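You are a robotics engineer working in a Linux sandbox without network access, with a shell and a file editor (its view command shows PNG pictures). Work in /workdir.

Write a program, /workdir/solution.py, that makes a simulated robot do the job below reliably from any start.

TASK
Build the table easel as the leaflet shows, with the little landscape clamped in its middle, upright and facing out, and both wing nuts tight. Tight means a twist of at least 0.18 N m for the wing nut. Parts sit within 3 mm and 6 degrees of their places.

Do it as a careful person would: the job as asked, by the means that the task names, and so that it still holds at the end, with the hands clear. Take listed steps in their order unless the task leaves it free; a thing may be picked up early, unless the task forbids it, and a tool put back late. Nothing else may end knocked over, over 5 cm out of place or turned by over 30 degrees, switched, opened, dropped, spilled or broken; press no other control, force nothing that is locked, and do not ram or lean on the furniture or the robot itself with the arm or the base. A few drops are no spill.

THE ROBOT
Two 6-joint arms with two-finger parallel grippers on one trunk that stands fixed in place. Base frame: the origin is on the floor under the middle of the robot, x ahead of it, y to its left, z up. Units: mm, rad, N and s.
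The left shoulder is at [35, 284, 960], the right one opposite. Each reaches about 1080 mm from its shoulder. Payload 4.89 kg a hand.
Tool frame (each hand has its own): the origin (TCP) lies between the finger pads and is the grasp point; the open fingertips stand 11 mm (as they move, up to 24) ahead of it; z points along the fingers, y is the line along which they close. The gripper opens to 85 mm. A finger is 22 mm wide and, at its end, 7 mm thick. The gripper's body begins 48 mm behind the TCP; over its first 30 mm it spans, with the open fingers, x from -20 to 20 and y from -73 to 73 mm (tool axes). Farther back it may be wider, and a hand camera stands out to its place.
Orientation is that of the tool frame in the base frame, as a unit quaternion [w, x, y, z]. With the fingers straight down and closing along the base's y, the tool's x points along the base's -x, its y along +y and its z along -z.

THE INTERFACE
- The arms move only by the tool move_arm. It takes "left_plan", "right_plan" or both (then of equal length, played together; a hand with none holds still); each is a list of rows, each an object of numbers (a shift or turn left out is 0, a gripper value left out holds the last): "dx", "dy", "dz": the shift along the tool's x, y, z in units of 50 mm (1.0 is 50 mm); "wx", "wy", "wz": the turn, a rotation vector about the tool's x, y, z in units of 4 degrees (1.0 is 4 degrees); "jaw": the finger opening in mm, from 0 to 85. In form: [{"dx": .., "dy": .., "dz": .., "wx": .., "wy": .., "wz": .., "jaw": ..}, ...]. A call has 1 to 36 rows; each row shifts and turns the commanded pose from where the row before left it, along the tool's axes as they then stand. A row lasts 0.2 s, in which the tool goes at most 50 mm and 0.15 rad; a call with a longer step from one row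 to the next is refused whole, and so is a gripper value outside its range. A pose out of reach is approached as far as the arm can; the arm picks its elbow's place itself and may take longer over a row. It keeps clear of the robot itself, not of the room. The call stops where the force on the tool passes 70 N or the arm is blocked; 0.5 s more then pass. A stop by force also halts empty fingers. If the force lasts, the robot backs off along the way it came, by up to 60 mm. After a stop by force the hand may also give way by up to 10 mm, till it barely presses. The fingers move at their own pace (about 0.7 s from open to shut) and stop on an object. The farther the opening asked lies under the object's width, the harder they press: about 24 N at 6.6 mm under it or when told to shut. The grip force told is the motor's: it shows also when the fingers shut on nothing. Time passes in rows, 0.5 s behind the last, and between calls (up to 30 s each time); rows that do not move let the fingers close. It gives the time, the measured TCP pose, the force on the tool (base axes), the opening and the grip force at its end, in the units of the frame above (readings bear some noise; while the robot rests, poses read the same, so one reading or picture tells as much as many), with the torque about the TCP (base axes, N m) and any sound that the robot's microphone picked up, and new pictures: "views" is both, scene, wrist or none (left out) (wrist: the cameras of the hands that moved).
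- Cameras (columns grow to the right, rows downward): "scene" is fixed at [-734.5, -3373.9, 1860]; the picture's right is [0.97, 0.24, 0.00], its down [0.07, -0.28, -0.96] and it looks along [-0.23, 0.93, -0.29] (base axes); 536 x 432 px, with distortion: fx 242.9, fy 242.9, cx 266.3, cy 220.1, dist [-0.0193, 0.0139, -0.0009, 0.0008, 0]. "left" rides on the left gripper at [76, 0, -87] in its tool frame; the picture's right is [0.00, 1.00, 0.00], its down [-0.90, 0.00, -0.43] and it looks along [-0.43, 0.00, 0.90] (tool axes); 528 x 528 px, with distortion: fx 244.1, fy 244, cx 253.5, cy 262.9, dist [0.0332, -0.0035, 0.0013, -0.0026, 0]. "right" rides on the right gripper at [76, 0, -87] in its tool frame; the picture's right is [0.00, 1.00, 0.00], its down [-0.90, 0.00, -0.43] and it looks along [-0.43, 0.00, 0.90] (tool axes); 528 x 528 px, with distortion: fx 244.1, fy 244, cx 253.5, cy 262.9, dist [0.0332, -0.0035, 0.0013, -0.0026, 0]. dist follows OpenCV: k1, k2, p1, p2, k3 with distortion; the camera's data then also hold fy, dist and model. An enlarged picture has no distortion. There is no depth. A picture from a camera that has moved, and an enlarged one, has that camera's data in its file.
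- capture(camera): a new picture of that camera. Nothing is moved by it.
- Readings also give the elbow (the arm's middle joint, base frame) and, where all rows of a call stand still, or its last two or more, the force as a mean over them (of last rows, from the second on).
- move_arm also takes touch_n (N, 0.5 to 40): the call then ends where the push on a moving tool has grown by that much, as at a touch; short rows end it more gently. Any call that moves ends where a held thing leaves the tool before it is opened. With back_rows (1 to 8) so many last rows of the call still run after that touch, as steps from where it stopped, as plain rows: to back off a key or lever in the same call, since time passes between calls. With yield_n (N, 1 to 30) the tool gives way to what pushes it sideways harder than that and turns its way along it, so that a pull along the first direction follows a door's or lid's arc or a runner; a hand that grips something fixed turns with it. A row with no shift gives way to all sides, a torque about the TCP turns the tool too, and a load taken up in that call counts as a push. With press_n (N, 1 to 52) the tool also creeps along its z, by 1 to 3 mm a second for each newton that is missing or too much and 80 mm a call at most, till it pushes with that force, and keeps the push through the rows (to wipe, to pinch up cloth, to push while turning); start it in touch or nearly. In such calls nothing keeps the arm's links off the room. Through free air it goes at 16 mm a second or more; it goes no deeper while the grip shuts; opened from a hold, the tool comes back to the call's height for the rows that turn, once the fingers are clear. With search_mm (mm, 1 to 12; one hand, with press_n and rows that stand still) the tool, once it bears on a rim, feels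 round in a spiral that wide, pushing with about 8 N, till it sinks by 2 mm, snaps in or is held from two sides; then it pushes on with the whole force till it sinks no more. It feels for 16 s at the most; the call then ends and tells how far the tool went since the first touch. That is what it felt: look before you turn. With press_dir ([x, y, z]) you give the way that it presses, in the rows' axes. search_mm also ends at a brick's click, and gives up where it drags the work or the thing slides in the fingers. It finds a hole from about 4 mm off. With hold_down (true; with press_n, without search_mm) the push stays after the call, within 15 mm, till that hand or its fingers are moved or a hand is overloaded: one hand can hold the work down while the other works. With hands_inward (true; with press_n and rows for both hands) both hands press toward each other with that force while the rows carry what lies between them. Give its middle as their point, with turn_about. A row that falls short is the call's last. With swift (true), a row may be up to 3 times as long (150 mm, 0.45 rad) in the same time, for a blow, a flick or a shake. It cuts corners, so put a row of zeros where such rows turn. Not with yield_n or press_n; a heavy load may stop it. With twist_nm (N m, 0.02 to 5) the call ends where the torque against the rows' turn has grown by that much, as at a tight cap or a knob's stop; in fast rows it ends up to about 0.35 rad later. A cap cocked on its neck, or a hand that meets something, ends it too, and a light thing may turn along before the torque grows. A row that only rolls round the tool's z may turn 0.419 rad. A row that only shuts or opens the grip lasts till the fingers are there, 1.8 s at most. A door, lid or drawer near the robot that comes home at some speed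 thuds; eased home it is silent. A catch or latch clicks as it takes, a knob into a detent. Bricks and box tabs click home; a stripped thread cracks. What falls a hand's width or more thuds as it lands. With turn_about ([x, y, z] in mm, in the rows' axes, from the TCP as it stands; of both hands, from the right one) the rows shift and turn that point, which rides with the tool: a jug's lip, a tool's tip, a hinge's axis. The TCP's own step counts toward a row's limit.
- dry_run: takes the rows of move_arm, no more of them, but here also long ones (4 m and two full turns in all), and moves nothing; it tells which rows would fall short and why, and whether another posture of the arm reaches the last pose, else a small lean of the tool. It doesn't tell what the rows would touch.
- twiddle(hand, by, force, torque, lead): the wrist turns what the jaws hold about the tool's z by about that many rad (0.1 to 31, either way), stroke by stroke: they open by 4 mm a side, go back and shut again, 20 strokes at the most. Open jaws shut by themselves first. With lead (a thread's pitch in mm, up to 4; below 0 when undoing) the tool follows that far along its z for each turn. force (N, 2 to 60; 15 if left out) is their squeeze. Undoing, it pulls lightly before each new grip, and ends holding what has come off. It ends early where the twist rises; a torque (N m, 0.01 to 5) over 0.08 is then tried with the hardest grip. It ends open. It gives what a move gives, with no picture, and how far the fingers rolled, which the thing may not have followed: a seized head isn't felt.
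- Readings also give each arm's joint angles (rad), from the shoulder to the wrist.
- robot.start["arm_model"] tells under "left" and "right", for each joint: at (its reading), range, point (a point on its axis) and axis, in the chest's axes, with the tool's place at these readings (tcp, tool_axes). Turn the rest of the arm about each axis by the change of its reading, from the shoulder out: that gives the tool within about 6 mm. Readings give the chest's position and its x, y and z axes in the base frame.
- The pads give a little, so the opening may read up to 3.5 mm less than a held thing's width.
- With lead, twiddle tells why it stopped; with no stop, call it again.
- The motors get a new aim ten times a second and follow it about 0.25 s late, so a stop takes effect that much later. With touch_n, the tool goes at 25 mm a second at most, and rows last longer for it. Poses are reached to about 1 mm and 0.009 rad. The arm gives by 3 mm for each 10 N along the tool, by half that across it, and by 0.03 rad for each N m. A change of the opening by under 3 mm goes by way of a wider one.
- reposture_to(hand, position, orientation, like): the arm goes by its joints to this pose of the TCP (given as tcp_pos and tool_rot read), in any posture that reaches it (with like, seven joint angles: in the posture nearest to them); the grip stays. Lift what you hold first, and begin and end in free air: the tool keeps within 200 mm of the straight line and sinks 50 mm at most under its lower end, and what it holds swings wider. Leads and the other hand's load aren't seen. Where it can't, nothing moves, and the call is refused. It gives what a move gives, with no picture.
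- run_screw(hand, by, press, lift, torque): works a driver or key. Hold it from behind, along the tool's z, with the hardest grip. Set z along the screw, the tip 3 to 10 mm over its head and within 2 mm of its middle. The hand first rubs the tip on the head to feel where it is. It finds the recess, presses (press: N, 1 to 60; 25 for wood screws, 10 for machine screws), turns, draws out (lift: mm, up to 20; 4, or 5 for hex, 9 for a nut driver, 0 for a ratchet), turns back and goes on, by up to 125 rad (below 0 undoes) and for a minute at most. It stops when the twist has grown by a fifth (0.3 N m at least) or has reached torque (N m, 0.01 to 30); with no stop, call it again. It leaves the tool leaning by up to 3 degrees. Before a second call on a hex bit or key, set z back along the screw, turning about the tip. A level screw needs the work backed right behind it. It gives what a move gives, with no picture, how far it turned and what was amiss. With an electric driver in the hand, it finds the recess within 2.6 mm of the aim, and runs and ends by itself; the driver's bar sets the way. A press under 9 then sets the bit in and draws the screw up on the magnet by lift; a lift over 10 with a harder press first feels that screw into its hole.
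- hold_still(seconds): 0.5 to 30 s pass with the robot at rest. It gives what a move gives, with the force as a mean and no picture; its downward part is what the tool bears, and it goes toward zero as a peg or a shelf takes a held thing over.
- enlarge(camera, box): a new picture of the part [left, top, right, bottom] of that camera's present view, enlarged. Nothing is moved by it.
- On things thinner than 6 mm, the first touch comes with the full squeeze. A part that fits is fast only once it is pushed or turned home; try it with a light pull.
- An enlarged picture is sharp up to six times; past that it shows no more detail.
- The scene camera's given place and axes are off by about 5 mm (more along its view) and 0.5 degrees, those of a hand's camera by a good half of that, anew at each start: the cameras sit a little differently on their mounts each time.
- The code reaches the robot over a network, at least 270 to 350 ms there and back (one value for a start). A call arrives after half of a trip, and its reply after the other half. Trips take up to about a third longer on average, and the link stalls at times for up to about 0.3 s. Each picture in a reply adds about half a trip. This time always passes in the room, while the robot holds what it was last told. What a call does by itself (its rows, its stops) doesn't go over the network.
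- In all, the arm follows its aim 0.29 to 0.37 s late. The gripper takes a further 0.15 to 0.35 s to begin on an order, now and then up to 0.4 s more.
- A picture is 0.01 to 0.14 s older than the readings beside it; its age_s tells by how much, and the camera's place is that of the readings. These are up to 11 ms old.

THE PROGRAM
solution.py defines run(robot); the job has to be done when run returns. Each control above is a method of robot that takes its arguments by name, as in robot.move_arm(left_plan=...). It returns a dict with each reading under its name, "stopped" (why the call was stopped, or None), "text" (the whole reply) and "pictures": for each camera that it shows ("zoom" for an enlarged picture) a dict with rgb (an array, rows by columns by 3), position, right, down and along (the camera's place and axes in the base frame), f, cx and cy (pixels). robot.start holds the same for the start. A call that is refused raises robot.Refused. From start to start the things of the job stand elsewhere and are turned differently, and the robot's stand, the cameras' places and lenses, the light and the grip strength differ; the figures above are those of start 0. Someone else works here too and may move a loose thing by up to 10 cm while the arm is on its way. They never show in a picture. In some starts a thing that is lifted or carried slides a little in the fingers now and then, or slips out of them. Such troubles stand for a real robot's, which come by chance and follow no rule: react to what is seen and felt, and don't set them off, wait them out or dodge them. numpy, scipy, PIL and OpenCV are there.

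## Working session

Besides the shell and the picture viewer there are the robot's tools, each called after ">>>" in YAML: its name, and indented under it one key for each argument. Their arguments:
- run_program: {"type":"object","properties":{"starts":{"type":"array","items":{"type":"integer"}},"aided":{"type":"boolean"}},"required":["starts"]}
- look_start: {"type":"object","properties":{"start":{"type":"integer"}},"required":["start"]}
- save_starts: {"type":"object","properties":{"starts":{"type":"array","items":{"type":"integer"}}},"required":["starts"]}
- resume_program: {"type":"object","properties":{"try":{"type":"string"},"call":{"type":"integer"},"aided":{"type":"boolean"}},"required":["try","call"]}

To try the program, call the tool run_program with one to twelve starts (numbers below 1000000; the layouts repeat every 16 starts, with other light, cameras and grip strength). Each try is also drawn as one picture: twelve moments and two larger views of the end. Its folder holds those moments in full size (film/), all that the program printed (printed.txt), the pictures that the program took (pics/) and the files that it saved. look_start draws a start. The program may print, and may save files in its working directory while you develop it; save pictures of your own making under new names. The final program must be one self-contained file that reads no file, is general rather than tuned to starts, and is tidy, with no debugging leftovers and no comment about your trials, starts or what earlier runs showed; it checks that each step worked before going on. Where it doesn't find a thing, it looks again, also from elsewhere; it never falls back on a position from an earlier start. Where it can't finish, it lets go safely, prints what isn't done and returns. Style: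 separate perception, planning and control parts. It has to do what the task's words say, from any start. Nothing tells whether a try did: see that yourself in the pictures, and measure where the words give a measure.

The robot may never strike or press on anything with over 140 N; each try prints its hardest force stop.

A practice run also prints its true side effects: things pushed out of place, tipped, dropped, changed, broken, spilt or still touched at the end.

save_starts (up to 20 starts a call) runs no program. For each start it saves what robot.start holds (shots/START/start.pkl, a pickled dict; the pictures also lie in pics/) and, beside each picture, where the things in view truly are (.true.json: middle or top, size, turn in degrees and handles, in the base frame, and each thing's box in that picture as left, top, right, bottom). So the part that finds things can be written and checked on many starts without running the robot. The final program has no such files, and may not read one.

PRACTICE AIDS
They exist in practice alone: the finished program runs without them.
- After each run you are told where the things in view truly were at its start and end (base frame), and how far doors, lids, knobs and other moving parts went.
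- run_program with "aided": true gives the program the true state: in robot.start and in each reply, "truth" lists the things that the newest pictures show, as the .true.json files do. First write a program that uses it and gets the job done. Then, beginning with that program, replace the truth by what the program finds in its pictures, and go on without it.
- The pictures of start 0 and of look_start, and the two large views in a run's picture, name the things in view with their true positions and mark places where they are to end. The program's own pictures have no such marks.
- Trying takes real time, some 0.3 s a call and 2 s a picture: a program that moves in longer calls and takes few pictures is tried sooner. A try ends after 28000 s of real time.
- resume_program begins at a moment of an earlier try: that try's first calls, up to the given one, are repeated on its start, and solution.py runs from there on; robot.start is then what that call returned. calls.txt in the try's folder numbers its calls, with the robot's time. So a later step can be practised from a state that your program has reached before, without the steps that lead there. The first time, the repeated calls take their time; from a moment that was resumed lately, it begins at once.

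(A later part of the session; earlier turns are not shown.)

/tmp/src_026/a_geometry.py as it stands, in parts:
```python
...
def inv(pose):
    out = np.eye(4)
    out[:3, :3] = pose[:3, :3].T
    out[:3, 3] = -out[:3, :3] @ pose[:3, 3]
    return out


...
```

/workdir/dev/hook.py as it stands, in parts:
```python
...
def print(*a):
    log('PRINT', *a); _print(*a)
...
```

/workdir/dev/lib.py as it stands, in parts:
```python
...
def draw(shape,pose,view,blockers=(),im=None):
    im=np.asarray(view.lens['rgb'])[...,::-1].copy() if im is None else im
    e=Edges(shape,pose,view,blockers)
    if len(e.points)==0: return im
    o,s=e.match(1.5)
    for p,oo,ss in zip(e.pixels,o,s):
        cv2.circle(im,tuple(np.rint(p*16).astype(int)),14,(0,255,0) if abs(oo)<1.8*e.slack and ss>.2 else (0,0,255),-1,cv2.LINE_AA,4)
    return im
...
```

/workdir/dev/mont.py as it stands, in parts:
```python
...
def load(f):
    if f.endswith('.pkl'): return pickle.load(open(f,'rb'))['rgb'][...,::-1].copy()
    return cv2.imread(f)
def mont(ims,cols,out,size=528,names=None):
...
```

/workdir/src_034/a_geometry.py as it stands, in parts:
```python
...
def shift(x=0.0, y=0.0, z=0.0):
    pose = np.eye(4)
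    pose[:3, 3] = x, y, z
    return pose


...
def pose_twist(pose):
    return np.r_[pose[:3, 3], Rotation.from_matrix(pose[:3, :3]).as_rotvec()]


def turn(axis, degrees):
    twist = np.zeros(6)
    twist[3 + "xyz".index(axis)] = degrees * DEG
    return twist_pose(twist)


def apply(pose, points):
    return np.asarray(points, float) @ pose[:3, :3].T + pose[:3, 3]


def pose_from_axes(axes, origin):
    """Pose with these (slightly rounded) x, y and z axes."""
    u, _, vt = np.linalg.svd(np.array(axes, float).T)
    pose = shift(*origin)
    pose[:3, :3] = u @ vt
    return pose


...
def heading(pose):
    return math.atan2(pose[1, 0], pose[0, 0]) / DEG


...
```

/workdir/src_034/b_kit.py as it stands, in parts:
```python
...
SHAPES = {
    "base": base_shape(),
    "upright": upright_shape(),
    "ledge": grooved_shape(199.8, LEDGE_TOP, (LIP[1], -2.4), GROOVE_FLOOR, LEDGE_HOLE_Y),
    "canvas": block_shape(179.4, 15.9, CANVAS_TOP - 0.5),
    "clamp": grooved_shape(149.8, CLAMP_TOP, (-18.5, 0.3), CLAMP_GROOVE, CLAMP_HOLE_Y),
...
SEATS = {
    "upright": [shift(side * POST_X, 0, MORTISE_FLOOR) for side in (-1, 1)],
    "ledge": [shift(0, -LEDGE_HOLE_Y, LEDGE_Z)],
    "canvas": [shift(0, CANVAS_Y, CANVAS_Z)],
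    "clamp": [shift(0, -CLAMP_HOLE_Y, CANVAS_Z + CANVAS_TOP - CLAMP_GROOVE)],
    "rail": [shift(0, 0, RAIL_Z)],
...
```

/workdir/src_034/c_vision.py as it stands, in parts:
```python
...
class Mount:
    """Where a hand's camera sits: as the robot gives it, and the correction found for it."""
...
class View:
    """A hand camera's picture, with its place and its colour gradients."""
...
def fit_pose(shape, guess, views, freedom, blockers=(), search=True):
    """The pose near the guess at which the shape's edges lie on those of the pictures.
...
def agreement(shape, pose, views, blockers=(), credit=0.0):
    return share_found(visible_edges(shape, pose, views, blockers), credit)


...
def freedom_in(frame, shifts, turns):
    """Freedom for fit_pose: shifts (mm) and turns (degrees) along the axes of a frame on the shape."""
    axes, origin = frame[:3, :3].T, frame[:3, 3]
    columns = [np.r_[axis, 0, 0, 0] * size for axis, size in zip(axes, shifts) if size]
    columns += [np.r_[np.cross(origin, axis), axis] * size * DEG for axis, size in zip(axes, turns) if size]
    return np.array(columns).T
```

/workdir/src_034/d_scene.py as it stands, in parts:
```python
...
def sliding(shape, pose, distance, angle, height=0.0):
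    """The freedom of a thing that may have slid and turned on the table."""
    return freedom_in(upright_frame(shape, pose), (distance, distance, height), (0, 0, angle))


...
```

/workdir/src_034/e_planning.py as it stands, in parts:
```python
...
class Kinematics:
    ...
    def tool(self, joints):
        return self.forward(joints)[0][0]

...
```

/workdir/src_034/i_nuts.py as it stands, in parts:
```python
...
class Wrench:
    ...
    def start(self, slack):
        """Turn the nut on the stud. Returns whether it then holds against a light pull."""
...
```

View /workdir/runs/035_start1002/film.png

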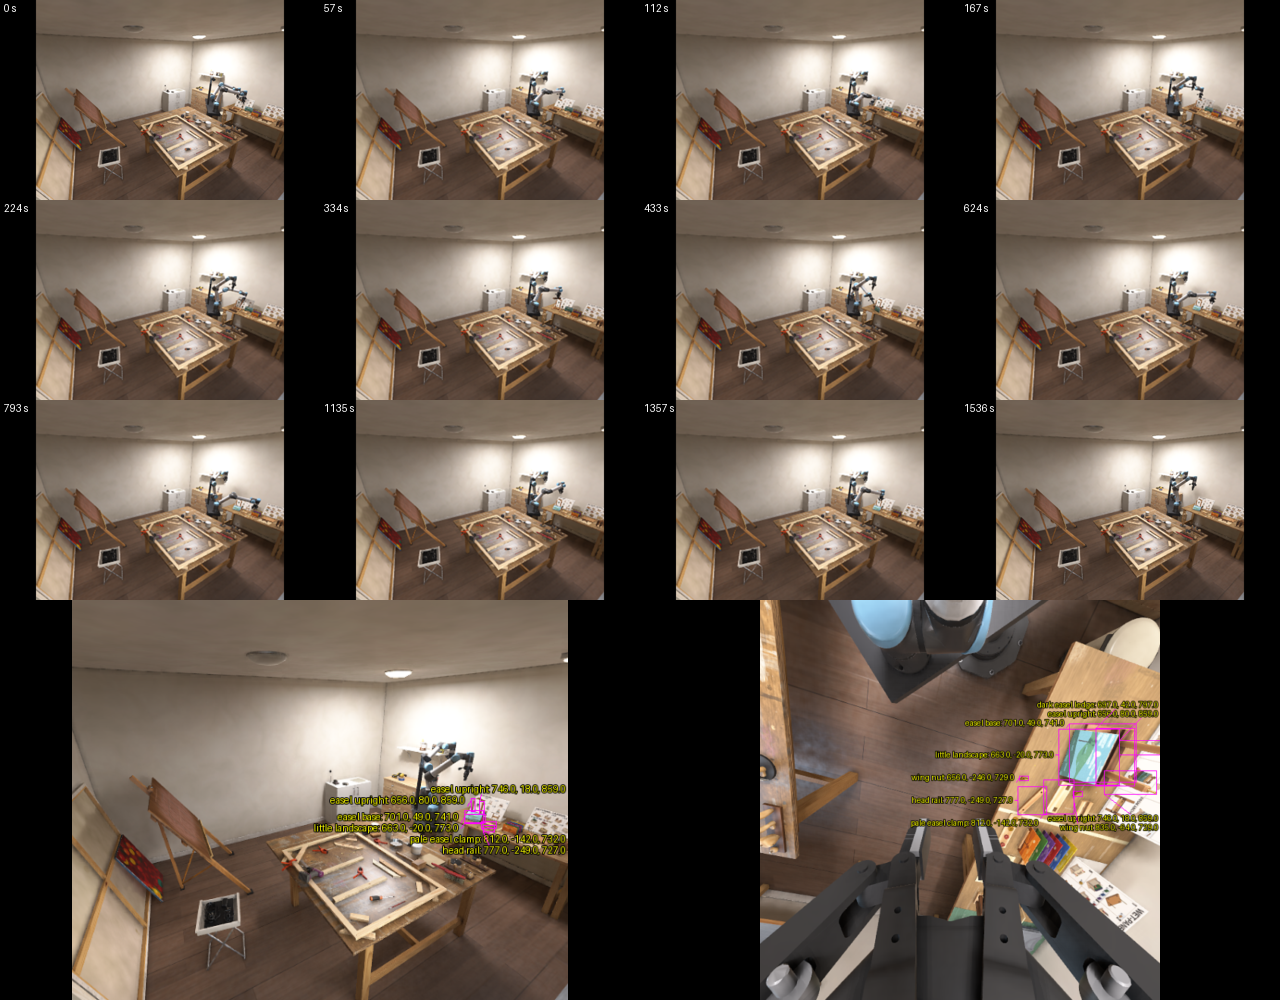

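```bash
cd /workdir; cp solution.py solution_035.py; ls runs/035_start1002; head -5 runs/035_start1002/calls.txt; awk '{printf "%s:%s:%s ", $1, $2, $NF}' runs/035_start1002/calls.txt | cut -c1-6000; ls runs/035_start1002/pics | grep png | tr '\n' ' '
```

```text
calls.txt
film
film.png
pics
printed.txt
solution.py
1 4.9 s move_arm
2 8.0 s move_arm
3 8.3 s capture
4 11.0 s move_arm
5 11.4 s capture
1:4.9:move_arm 2:8.0:move_arm 3:8.3:capture 4:11.0:move_arm 5:11.4:capture 6:21.1:move_arm 7:21.4:capture 8:26.0:move_arm 9:26.4:capture 10:31.0:move_arm 11:31.3:capture 12:36.2:move_arm 13:36.5:capture 14:51.5:move_arm 15:51.8:capture 16:52.3:enlarge 17:56.2:move_arm 18:56.5:capture 19:57.0:enlarge 20:61.7:move_arm 21:62.0:capture 22:62.5:enlarge 23:67.8:move_arm 24:68.1:capture 25:68.7:enlarge 26:76.2:move_arm 27:76.5:capture 28:77.0:enlarge 29:111.7:move_arm 30:112.0:enlarge 31:113.5:move_arm 32:116.4:move_arm 33:118.1:move_arm 34:120.2:move_arm 35:127.1:move_arm 36:127.4:capture 37:127.9:enlarge 38:130.1:move_arm 39:132.3:move_arm 40:136.9:move_arm 41:139.2:move_arm 42:141.5:move_arm 43:143.2:move_arm 44:145.4:move_arm 45:145.7:capture 46:155.1:move_arm 47:162.4:move_arm 48:162.7:capture 49:163.2:enlarge 50:167.1:move_arm 51:167.4:capture 52:167.9:enlarge 53:173.9:move_arm 54:174.2:capture 55:174.7:enlarge 56:179.6:move_arm 57:179.9:capture 58:180.4:enlarge 59:188.5:move_arm 60:188.8:capture 61:189.3:enlarge 62:203.4:move_arm 63:204.8:move_arm 64:205.1:enlarge 65:206.5:move_arm 66:209.5:move_arm 67:211.0:move_arm 68:212.9:move_arm 69:223.9:move_arm 70:225.6:move_arm 71:225.9:capture 72:226.4:enlarge 73:228.4:move_arm 74:231.6:move_arm 75:236.3:move_arm 76:238.7:move_arm 77:240.0:move_arm 78:241.8:move_arm 79:243.3:move_arm 80:244.8:move_arm 81:247.9:move_arm 82:249.5:move_arm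 83:251.6:move_arm 84:251.9:capture 85:262.1:move_arm 86:269.6:move_arm 87:269.9:enlarge 88:271.4:move_arm 89:274.1:move_arm 90:275.6:move_arm 91:277.5:move_arm 92:279.1:move_arm 93:281.7:move_arm 94:282.0:capture 95:288.9:move_arm 96:289.3:capture 97:316.5:move_arm 98:316.9:enlarge 99:318.4:move_arm 100:321.1:move_arm 101:322.6:move_arm 102:324.6:move_arm 103:333.8:move_arm 104:337.8:move_arm 105:338.1:capture 106:338.6:enlarge 107:341.9:move_arm 108:349.8:move_arm 109:358.0:move_arm 110:363.5:move_arm 111:365.7:move_arm 112:367.3:move_arm 113:369.4:move_arm 114:369.7:capture 115:379.5:move_arm 116:388.4:move_arm 117:388.7:enlarge 118:390.1:move_arm 119:392.9:move_arm 120:394.6:move_arm 121:396.7:move_arm 122:404.7:move_arm 123:405.0:capture 124:408.0:move_arm 125:410.1:move_arm 126:411.6:move_arm 127:413.8:move_arm 128:414.1:enlarge 129:416.7:move_arm 130:417.0:capture 131:420.9:move_arm 132:421.2:capture 133:432.4:move_arm 134:432.8:capture 135:442.1:move_arm 136:448.4:move_arm 137:448.7:enlarge 138:450.1:move_arm 139:452.9:move_arm 140:454.4:move_arm 141:456.3:move_arm 142:460.0:move_arm 143:460.3:capture 144:460.8:enlarge 145:463.5:move_arm 146:466.7:move_arm 147:468.0:move_arm 148:470.9:move_arm 149:472.4:move_arm 150:474.6:move_arm 151:474.9:capture 152:479.2:move_arm 153:479.5:capture 154:486.8:move_arm 155:487.1:enlarge 156:489.6:move_arm 157:489.9:capture 158:494.2:move_arm 159:494.5:capture 160:503.8:move_arm 161:504.1:enlarge 162:507.4:move_arm 163:507.7:enlarge 164:518.1:move_arm 165:518.4:capture 166:523.9:move_arm 167:524.2:capture 168:528.3:move_arm 169:528.6:capture 170:537.2:move_arm 171:538.5:move_arm 172:538.8:capture 173:547.3:move_arm 174:550.7:move_arm 175:551.0:capture 176:556.0:move_arm 177:556.3:capture 178:560.3:move_arm 179:560.6:capture 180:589.9:move_arm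 181:590.3:enlarge 182:597.1:move_arm 183:597.4:enlarge 184:608.1:move_arm 185:608.5:enlarge 186:612.3:move_arm 187:612.7:enlarge 188:623.6:move_arm 189:623.9:enlarge 190:629.0:move_arm 191:629.3:enlarge 192:642.0:move_arm 193:642.3:capture 194:646.3:move_arm 195:646.6:capture 196:655.3:move_arm 197:655.6:enlarge 198:659.5:move_arm 199:659.9:enlarge 200:669.6:move_arm 201:670.0:enlarge 202:673.9:move_arm 203:674.2:enlarge 204:682.2:move_arm 205:682.5:capture 206:686.6:move_arm 207:686.9:capture 208:691.8:move_arm 209:692.1:capture 210:696.8:move_arm 211:697.1:capture 212:705.7:move_arm 213:708.8:move_arm 214:709.1:capture 215:714.0:move_arm 216:714.4:capture 217:718.4:move_arm 218:718.7:capture 219:751.2:move_arm 220:751.5:enlarge 221:758.4:move_arm 222:758.7:enlarge 223:769.5:move_arm 224:769.8:enlarge 225:773.6:move_arm 226:773.9:enlarge 227:787.6:move_arm 228:787.9:enlarge 229:793.0:move_arm 230:793.3:enlarge 231:806.9:move_arm 232:807.2:capture 233:811.1:move_arm 234:811.4:capture 235:827.7:move_arm 236:828.0:enlarge 237:832.9:move_arm 238:833.2:enlarge 239:846.0:move_arm 240:846.3:enlarge 241:853.2:move_arm 242:853.6:enlarge 243:866.3:move_arm 244:866.6:enlarge 245:871.6:move_arm 246:871.9:enlarge 247:881.1:move_arm 248:881.4:capture 249:885.4:move_arm 250:885.7:capture 251:893.6:move_arm 252:893.9:capture 253:898.5:move_arm 254:898.9:capture 255:907.4:move_arm 256:910.7:move_arm 257:911.0:capture 258:915.9:move_arm 259:916.2:capture 260:920.2:move_arm 261:920.5:capture 262:954.0:move_arm 263:954.4:enlarge 264:959.2:move_arm 265:959.5:enlarge 266:975.8:move_arm 267:976.1:enlarge 268:983.0:move_arm 269:983.3:enlarge 270:992.7:move_arm 271:993.0:capture 272:998.9:move_arm 273:999.2:capture 274:1010.4:move_arm 275:1010.7:enlarge 276:1017.6:move_arm 277:1017.9:enlarge 278:1026.7:move_arm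 279:1027.0:enlarge 280:1033.9:move_arm 281:1034.2:enlarge 282:1042.2:move_arm 283:1042.5:enlarge 284:1049.4:move_arm 285:1049.7:enlarge 286:1066.5:move_arm 287:1066.9:capture 288:1070.8:move_arm 289:1071.1:capture 290:1076.0:move_arm 291:1076.4:capture 292:1081.0:move_arm 293:1081.3:capture 294:1089.8:move_arm 295:1093.0:move_arm 296:1093.3:capture 297:1098.0:move_arm 298:1098.3:capture 299:1102.3:move_arm 300:1102.6:capture 301:1134.9:move_arm 302:1135.2:enlarge 303:1142.0:move_arm 304:1142.3:enlarge 305:1151.0:move_arm 306:1151.3:enlarge 307:1155.2:move_arm 308:1155.5:enlarge 309:1171.8:move_arm 310:1172.1:capture 311:1176.9:move_arm 312:1177.2:capture 313:1186.2:move_arm 314:1186.5:enlarge 315:1189.9:move_arm 316:1190.3:enlarge 317:1199.5:move_arm 318:1199.8:enlarge 319:1203.7:move_arm 320:1204.0:enlarge 321:1216.4:move_arm 322:1216.7:capture 323:1220.4:move_arm 324:1220.7:capture 325:1228.1:move_arm 326:1228.5:capture 327:1233.6:move_arm 328:1233
000_left.png 000_right.png 000_scene.png 004_right.png 006_right.png 009_right.png 011_right.png 014_right.png 017_right.png 020_right.png 021_zoom.png 023_right.png 024_zoom.png 027_right.png 028_zoom.png 031_right.png 033_zoom.png 036_right.png 037_zoom.png 040_zoom.png 048_right.png 049_zoom.png 059_right.png 063_left.png 064_zoom.png 067_left.png 068_zoom.png 070_left.png 071_zoom.png 074_left.png 075_zoom.png 077_left.png 078_zoom.png 083_zoom.png 091_left.png 092_zoom.png 106_left.png 110_zoom.png 117_right.png 120_right.png 123_zoom.png 131_right.png 132_zoom.png 141_right.png 145_zoom.png 152_left.png 157_zoom.png 159_left.png 161_left.png 164_left.png 167_zoom.png 174_right.png 175_zoom.png 182_right.png 184_right.png 187_zoom.png 189_right.png 191_right.png 193_zoom.png 195_zoom.png 198_right.png 200_right.png 202_right.png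 205_right.png 209_right.png 211_right.png 213_right.png 216_zoom.png 218_zoom.png 220_zoom.png 222_zoom.png 225_zoom.png 227_zoom.png 229_right.png 231_right.png 233_zoom.png 236_zoom.png 238_zoom.png 240_zoom.png 242_right.png 244_right.png 246_right.png 249_right.png 252_right.png 254_right.png 256_right.png 259_zoom.png 261_zoom.png 263_zoom.png 265_zoom.png 267_zoom.png 270_zoom.png 272_right.png 274_right.png 276_zoom.png 278_zoom.png 281_zoom.png 283_zoom.png 285_zoom.png 287_zoom.png 289_right.png 291_right.png 294_right.png 296_right.png 299_right.png 301_right.png 303_right.png 306_zoom.png 308_zoom.png 310_zoom.png 312_zoom.png 314_right.png 316_right.png 319_zoom.png 321_zoom.png 323_zoom.png 325_zoom.png 327_zoom.png 329_zoom.png 332_right.png 334_right.png 336_right.png 338_right.png 341_right.png 343_right.png 345_right.png 348_zoom.png 350_zoom.png 352_zoom.png 354_zoom.png 356_right.png 358_right.png 360_zoom.png 362_zoom.png 365_zoom.png 367_zoom.png 369_right.png 371_right.png 373_right.png 375_right.png 377_right.png 379_right.png 382_right.png 385_zoom.png 387_zoom.png 389_zoom.png 391_zoom.png 393_right.png 395_right.png 397_zoom.png 400_zoom.png 402_zoom.png 404_zoom.png 406_right.png 408_right.png 410_right.png 412_right.png 415_right.png 417_right.png 420_right.png 422_zoom.png 424_zoom.png 426_zoom.png 428_zoom.png 431_zoom.png 433_zoom.png 
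```

```bash
cd /workdir/runs/035_start1002/pics; python3 /workdir/dev/mont.py 4 400 141_right.png 145_zoom.png 152_left.png 157_zoom.png 159_left.png 164_left.png 167_zoom.png 174_right.png 175_zoom.png 182_right.png 184_right.png 187_zoom.png; ls /workdir/pics/t.png; cat /workdir/dev/mont.py
```

```text
/workdir/pics/t.png
import sys,pickle,cv2,numpy as np,glob,json,os
def load(f):
    if f.endswith('.pkl'): return pickle.load(open(f,'rb'))['rgb'][...,::-1].copy()
    return cv2.imread(f)
def mont(ims,cols,out,size=528,names=None):
    T=[]
    for k,i in enumerate(ims):
        s=size/max(i.shape[:2]); i=cv2.resize(i,None,fx=s,fy=s,interpolation=cv2.INTER_AREA if s<1 else cv2.INTER_CUBIC)
        t=np.zeros((size,size,3),np.uint8); t[:i.shape[0],:i.shape[1]]=i[:size,:size]
        if names: cv2.putText(t,names[k],(4,16),0,0.55,(255,255,0),1,cv2.LINE_AA)
        T.append(t)
    while len(T)%cols: T.append(np.zeros_like(T[0]))
    cv2.imwrite(out,np.vstack([np.hstack(T[r:r+cols]) for r in range(0,len(T),cols)]))
if __name__=='__main__':
    cols=int(sys.argv[1]); size=int(sys.argv[2]); fs=sys.argv[3:]
    mont([load(f) for f in fs],cols,'/workdir/pics/t.png',size,[os.path.basename(f)[:-4] for f in fs])
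```

View /workdir/pics/t.png

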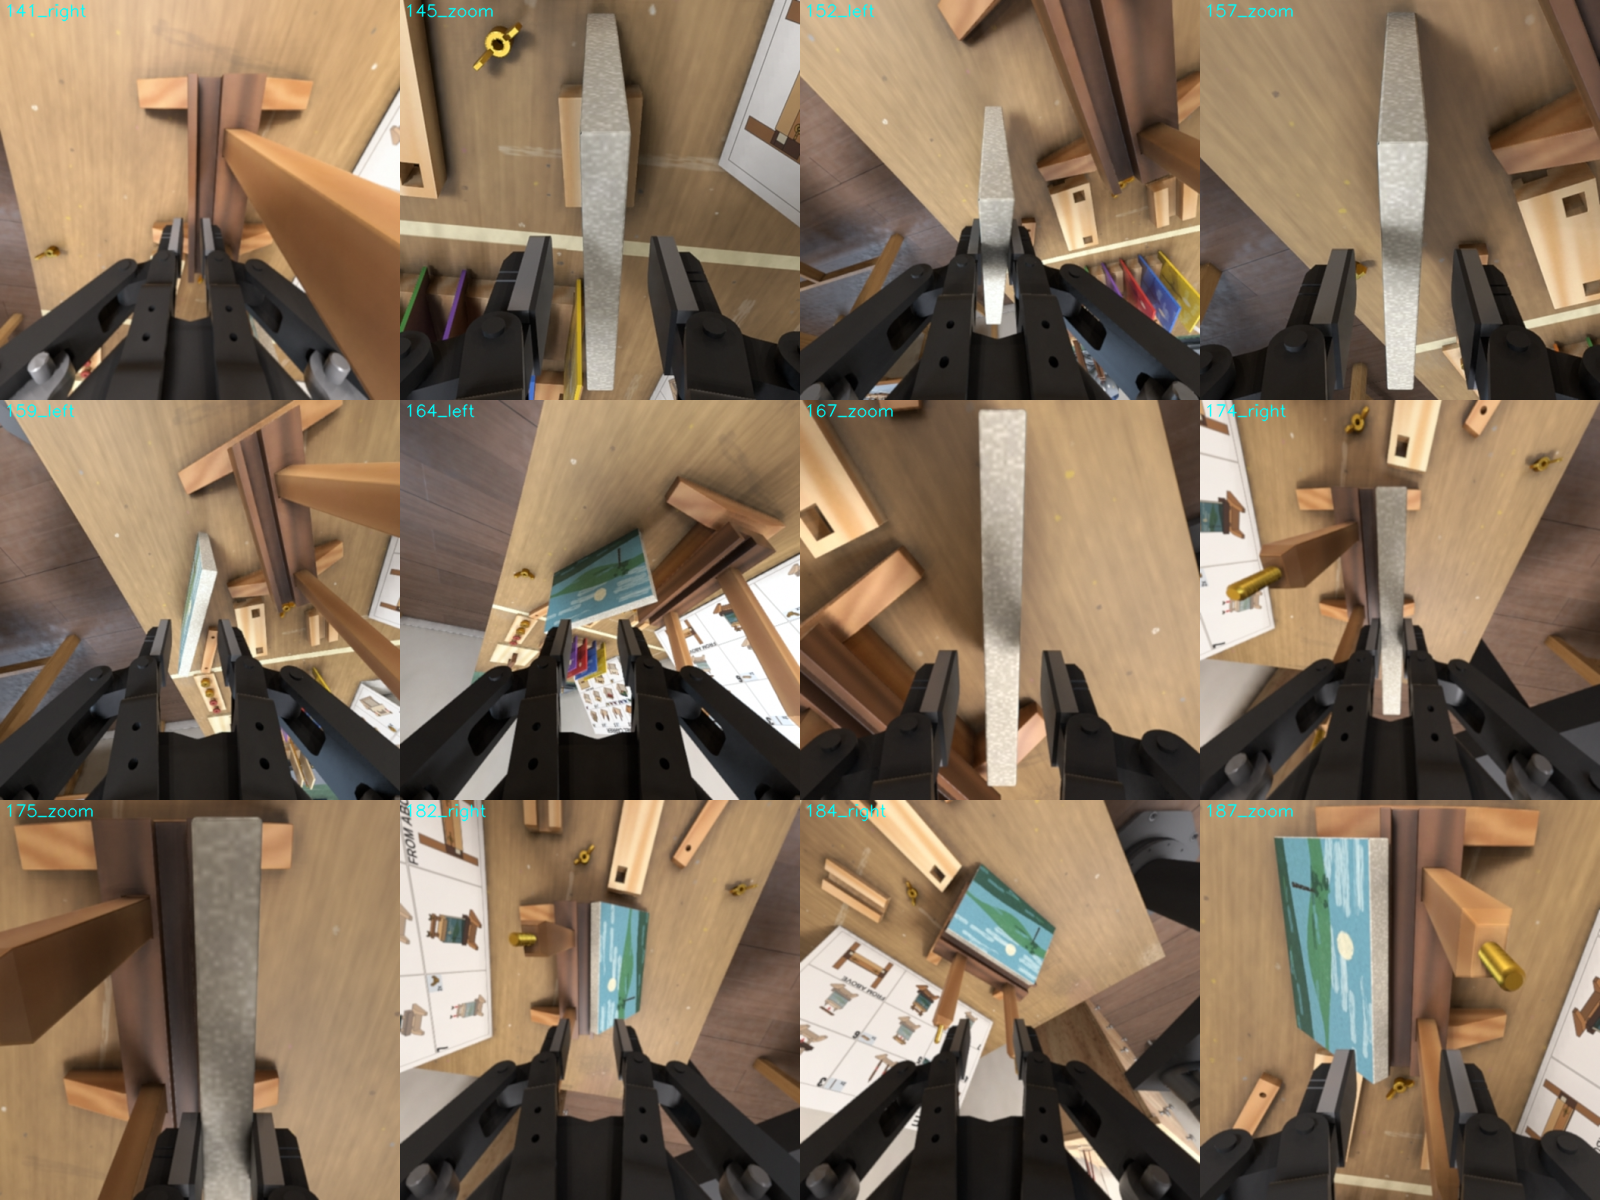

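```bash
cd /workdir; export OMP_NUM_THREADS=1; cat > dev/q1.py <<'E'
from lib import *
run='035_start1002'
def V(n,op=20):
    f=glob.glob(f'/workdir/runs/{run}/pics/{n:03d}_*.png')[0]
    j=json.load(open(f[:-4]+'.json')); j['rgb']=np.array(Image.open(f).convert('RGB'))
    m=Mount.__new__(Mount); st=pickle.load(open('/workdir/shots/0/start.pkl','rb'))
    m0=Mount(pose_from_axes(st['arm_model']['right']['tool_axes'],st['right_tcp_pos']),st['pictures']['right'])
    return View(j,m0,op)
A=shift(691,38,720)@turn('z',-36); B=shift(701,49,720)@turn('z',-35)
ims=[]
for n in (106,117,131,141,152,159,164,174,175,182,184):
    v=V(n); out=[]
    for P in (A,B):
        p=fit_pose(SHAPES['base'],P,[v],sliding(SHAPES['base'],P,2,1,0.3))
        out.append((p[:2,3],round(agreement(SHAPES['base'],p,[v]),2)))
    print(n,out,'tool',v.tool[:3,3])
    if n in (141,159,174,175):
        for P in (A,B):
            im=draw(SHAPES['base'],P,v,[(SHAPES['ledge'],P@SEATS['ledge'][0])]); ims.append(draw(SHAPES['ledge'],P@SEATS['ledge'][0],v,im=im))
mont(ims,4,'/workdir/pics/t.png',440)
E
cd dev; python3 q1.py
```

```text
106 [(array([691.14,  39.21]), np.float64(0.68)), (array([697.76,  47.79]), np.float64(0.35))] tool [761.42  46.89 888.89]
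117 [(array([686.26,  34.78]), np.float64(0.5)), (array([697.81,  53.62]), np.float64(0.32))] tool [535.38 -82.36 959.57]
131 [(array([691.38,  40.53]), np.float64(0.06)), (array([696.63,  47.17]), np.float64(0.07))] tool [ 638.54  -34.76 1048.35]
141 [(array([690.58,  31.25]), np.float64(0.28)), (array([702.94,  47.63]), np.float64(0.24))] tool [676.12  11.54 866.48]
152 [(array([690.56,  37.83]), np.float64(0.42)), (array([697.2 ,  44.01]), np.float64(0.45))] tool [637.5  -67.98 890.21]
159 [(array([693.  ,  41.61]), np.float64(0.58)), (array([698.44,  49.95]), np.float64(0.33))] tool [612.54 -37.85 942.28]
164 [(array([692.13,  41.89]), np.float64(0.5)), (array([699.34,  51.39]), np.float64(0.43))] tool [536.3  -74.85 940.22]
174 [(array([687.75,  37.54]), np.float64(0.33)), (array([703.82,  49.  ]), np.float64(0.24))] tool [661.29   1.12 952.08]
175 [(array([688.07,  36.22]), np.float64(0.3)), (array([703.56,  48.67]), np.float64(0.21))] tool [661.32   1.14 952.17]
182 [(array([687.12,  36.06]), np.float64(0.34)), (array([698.8 ,  46.87]), np.float64(0.38))] tool [672.06  29.23 971.37]
184 [(array([691.27,  41.39]), np.float64(0.27)), (array([695.31,  46.7 ]), np.float64(0.29))] tool [ 690.48  -38.41 1038.93]
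```

View /workdir/pics/t.png

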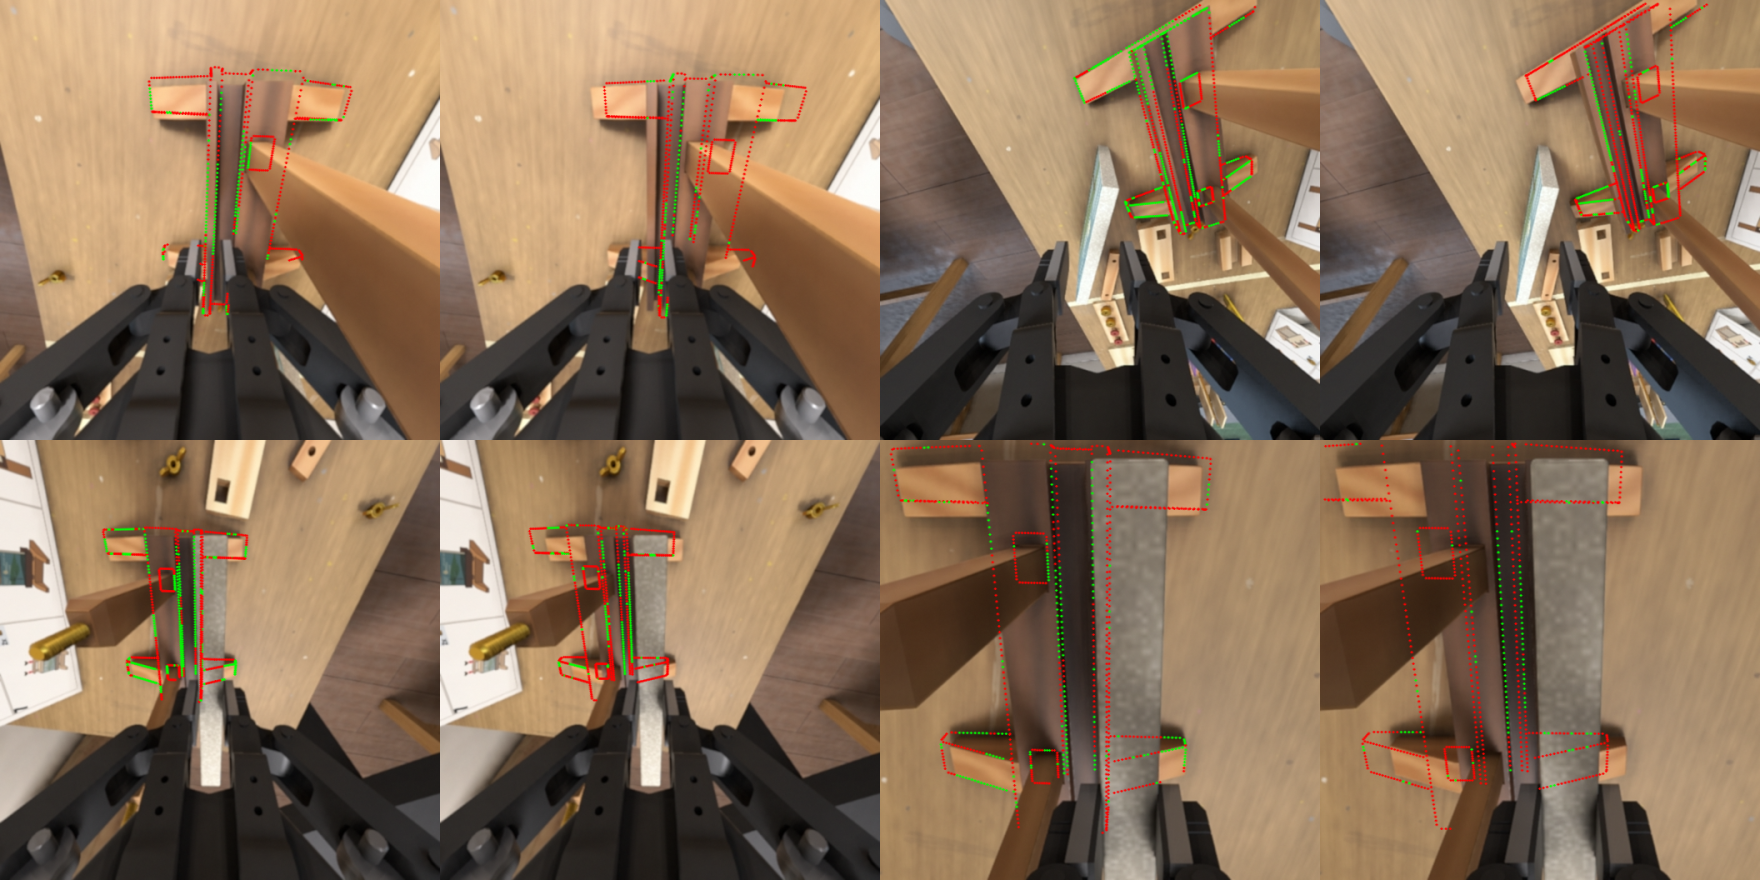

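```bash
cd /workdir; export OMP_NUM_THREADS=1; cat > dev/q2.py <<'E'
exec(open('q1.py').read().split("ims=[]")[0])
C=SHAPES['canvas']
for n in (145,152,157,159,167,174,175,182):
    v=V(n); print(n,'tool in base',(inv(A)@v.tool)[:3,3],'z',(inv(A)@v.tool)[:3,2],'x',(inv(A)@v.tool)[:3,0])
v=V(167,32); t=v.tool@shift(z=45)
best=None
for off in (-40,-20,0,20,40):
  for flip in (0,180):
    g=shift(*t[:2,3],720)@turn('z',heading(t)+flip)@shift(off,0,0)
    p=fit_pose(C,g,[v],sliding(C,g,5,2,.5)); a=agreement(C,p,[v])
    if best is None or a>best[0]: best=(a,p)
a,p=best; print(a,p[:3,3]); held=inv(t)@p; print('hold',inv(held)[:3,3])
ims=[draw(C,p,v)]
vs=[V(174,16),V(175,16)]
g=vs[1].tool@held
ims+=[draw(C,g,w) for w in vs]
for loose in (1,3,7):
    fr=freedom_in(inv(held),(1.5*loose,.7,1.2*loose),np.multiply((0.1,1.5,0.1),(1,loose,1)))
    q=fit_pose(C,g,vs,fr); print(loose,pose_twist(inv(g)@q)*[1,1,1,57.3,57.3,57.3],agreement(C,q,vs), apply(inv(A)@q,[[-90,0,0],[90,0,0]]))
ims+=[draw(C,q,w) for w in vs]
mont(ims,3,'/workdir/pics/t.png',528)
E
cd dev; python3 q2.py
```

```text
145 tool in base [194.14  61.12 177.29] z [ 0.25 -0.01 -0.97] x [-0.97  0.03 -0.25]
152 tool in base [  19.01 -117.19  170.21] z [ 0.22 -0.14 -0.97] x [-0.81  0.53 -0.26]
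157 tool in base [   5.59 -106.88  173.08] z [ 0.25 -0.17 -0.95] x [-0.79  0.53 -0.3 ]
159 tool in base [ -18.89 -107.48  222.28] z [ 0.16 -0.07 -0.98] x [-0.9   0.4  -0.18]
167 tool in base [  53.72 -139.5   170.07] z [-0. -0. -1.] x [ 0.83 -0.56  0.  ]
174 tool in base [ -2.36 -47.3  232.08] z [-0.01 -0.   -1.  ] x [ 1.    0.03 -0.01]
175 tool in base [ -2.35 -47.27 232.17] z [-0.01 -0.   -1.  ] x [ 1.    0.03 -0.01]
182 tool in base [-10.17 -18.23 251.37] z [ 0.12  0.01 -0.99] x [0.99 0.03 0.12]
0.4699173816690144 [ 653.71 -112.9   719.92]
hold [ -6.48   0.83 125.15]
1 [ 1.17 -0.78 -0.    0.   -0.27  0.  ] 0.016097919830661535 [[-85.63 -50.74 107.24]
 [ 94.31 -46.06 106.66]]
3 [ 5.78 -0.97  1.41  0.   -1.87 -0.  ] 0.15701563390601636 [[-80.97 -50.8  106.11]
 [ 98.92 -46.14 110.56]]
7 [  6.98   1.03 -24.5   -0.     0.4    0.03] 0.16126195413641572 [[-80.04 -48.77  83.75]
 [ 99.87 -44.    81.08]]
```

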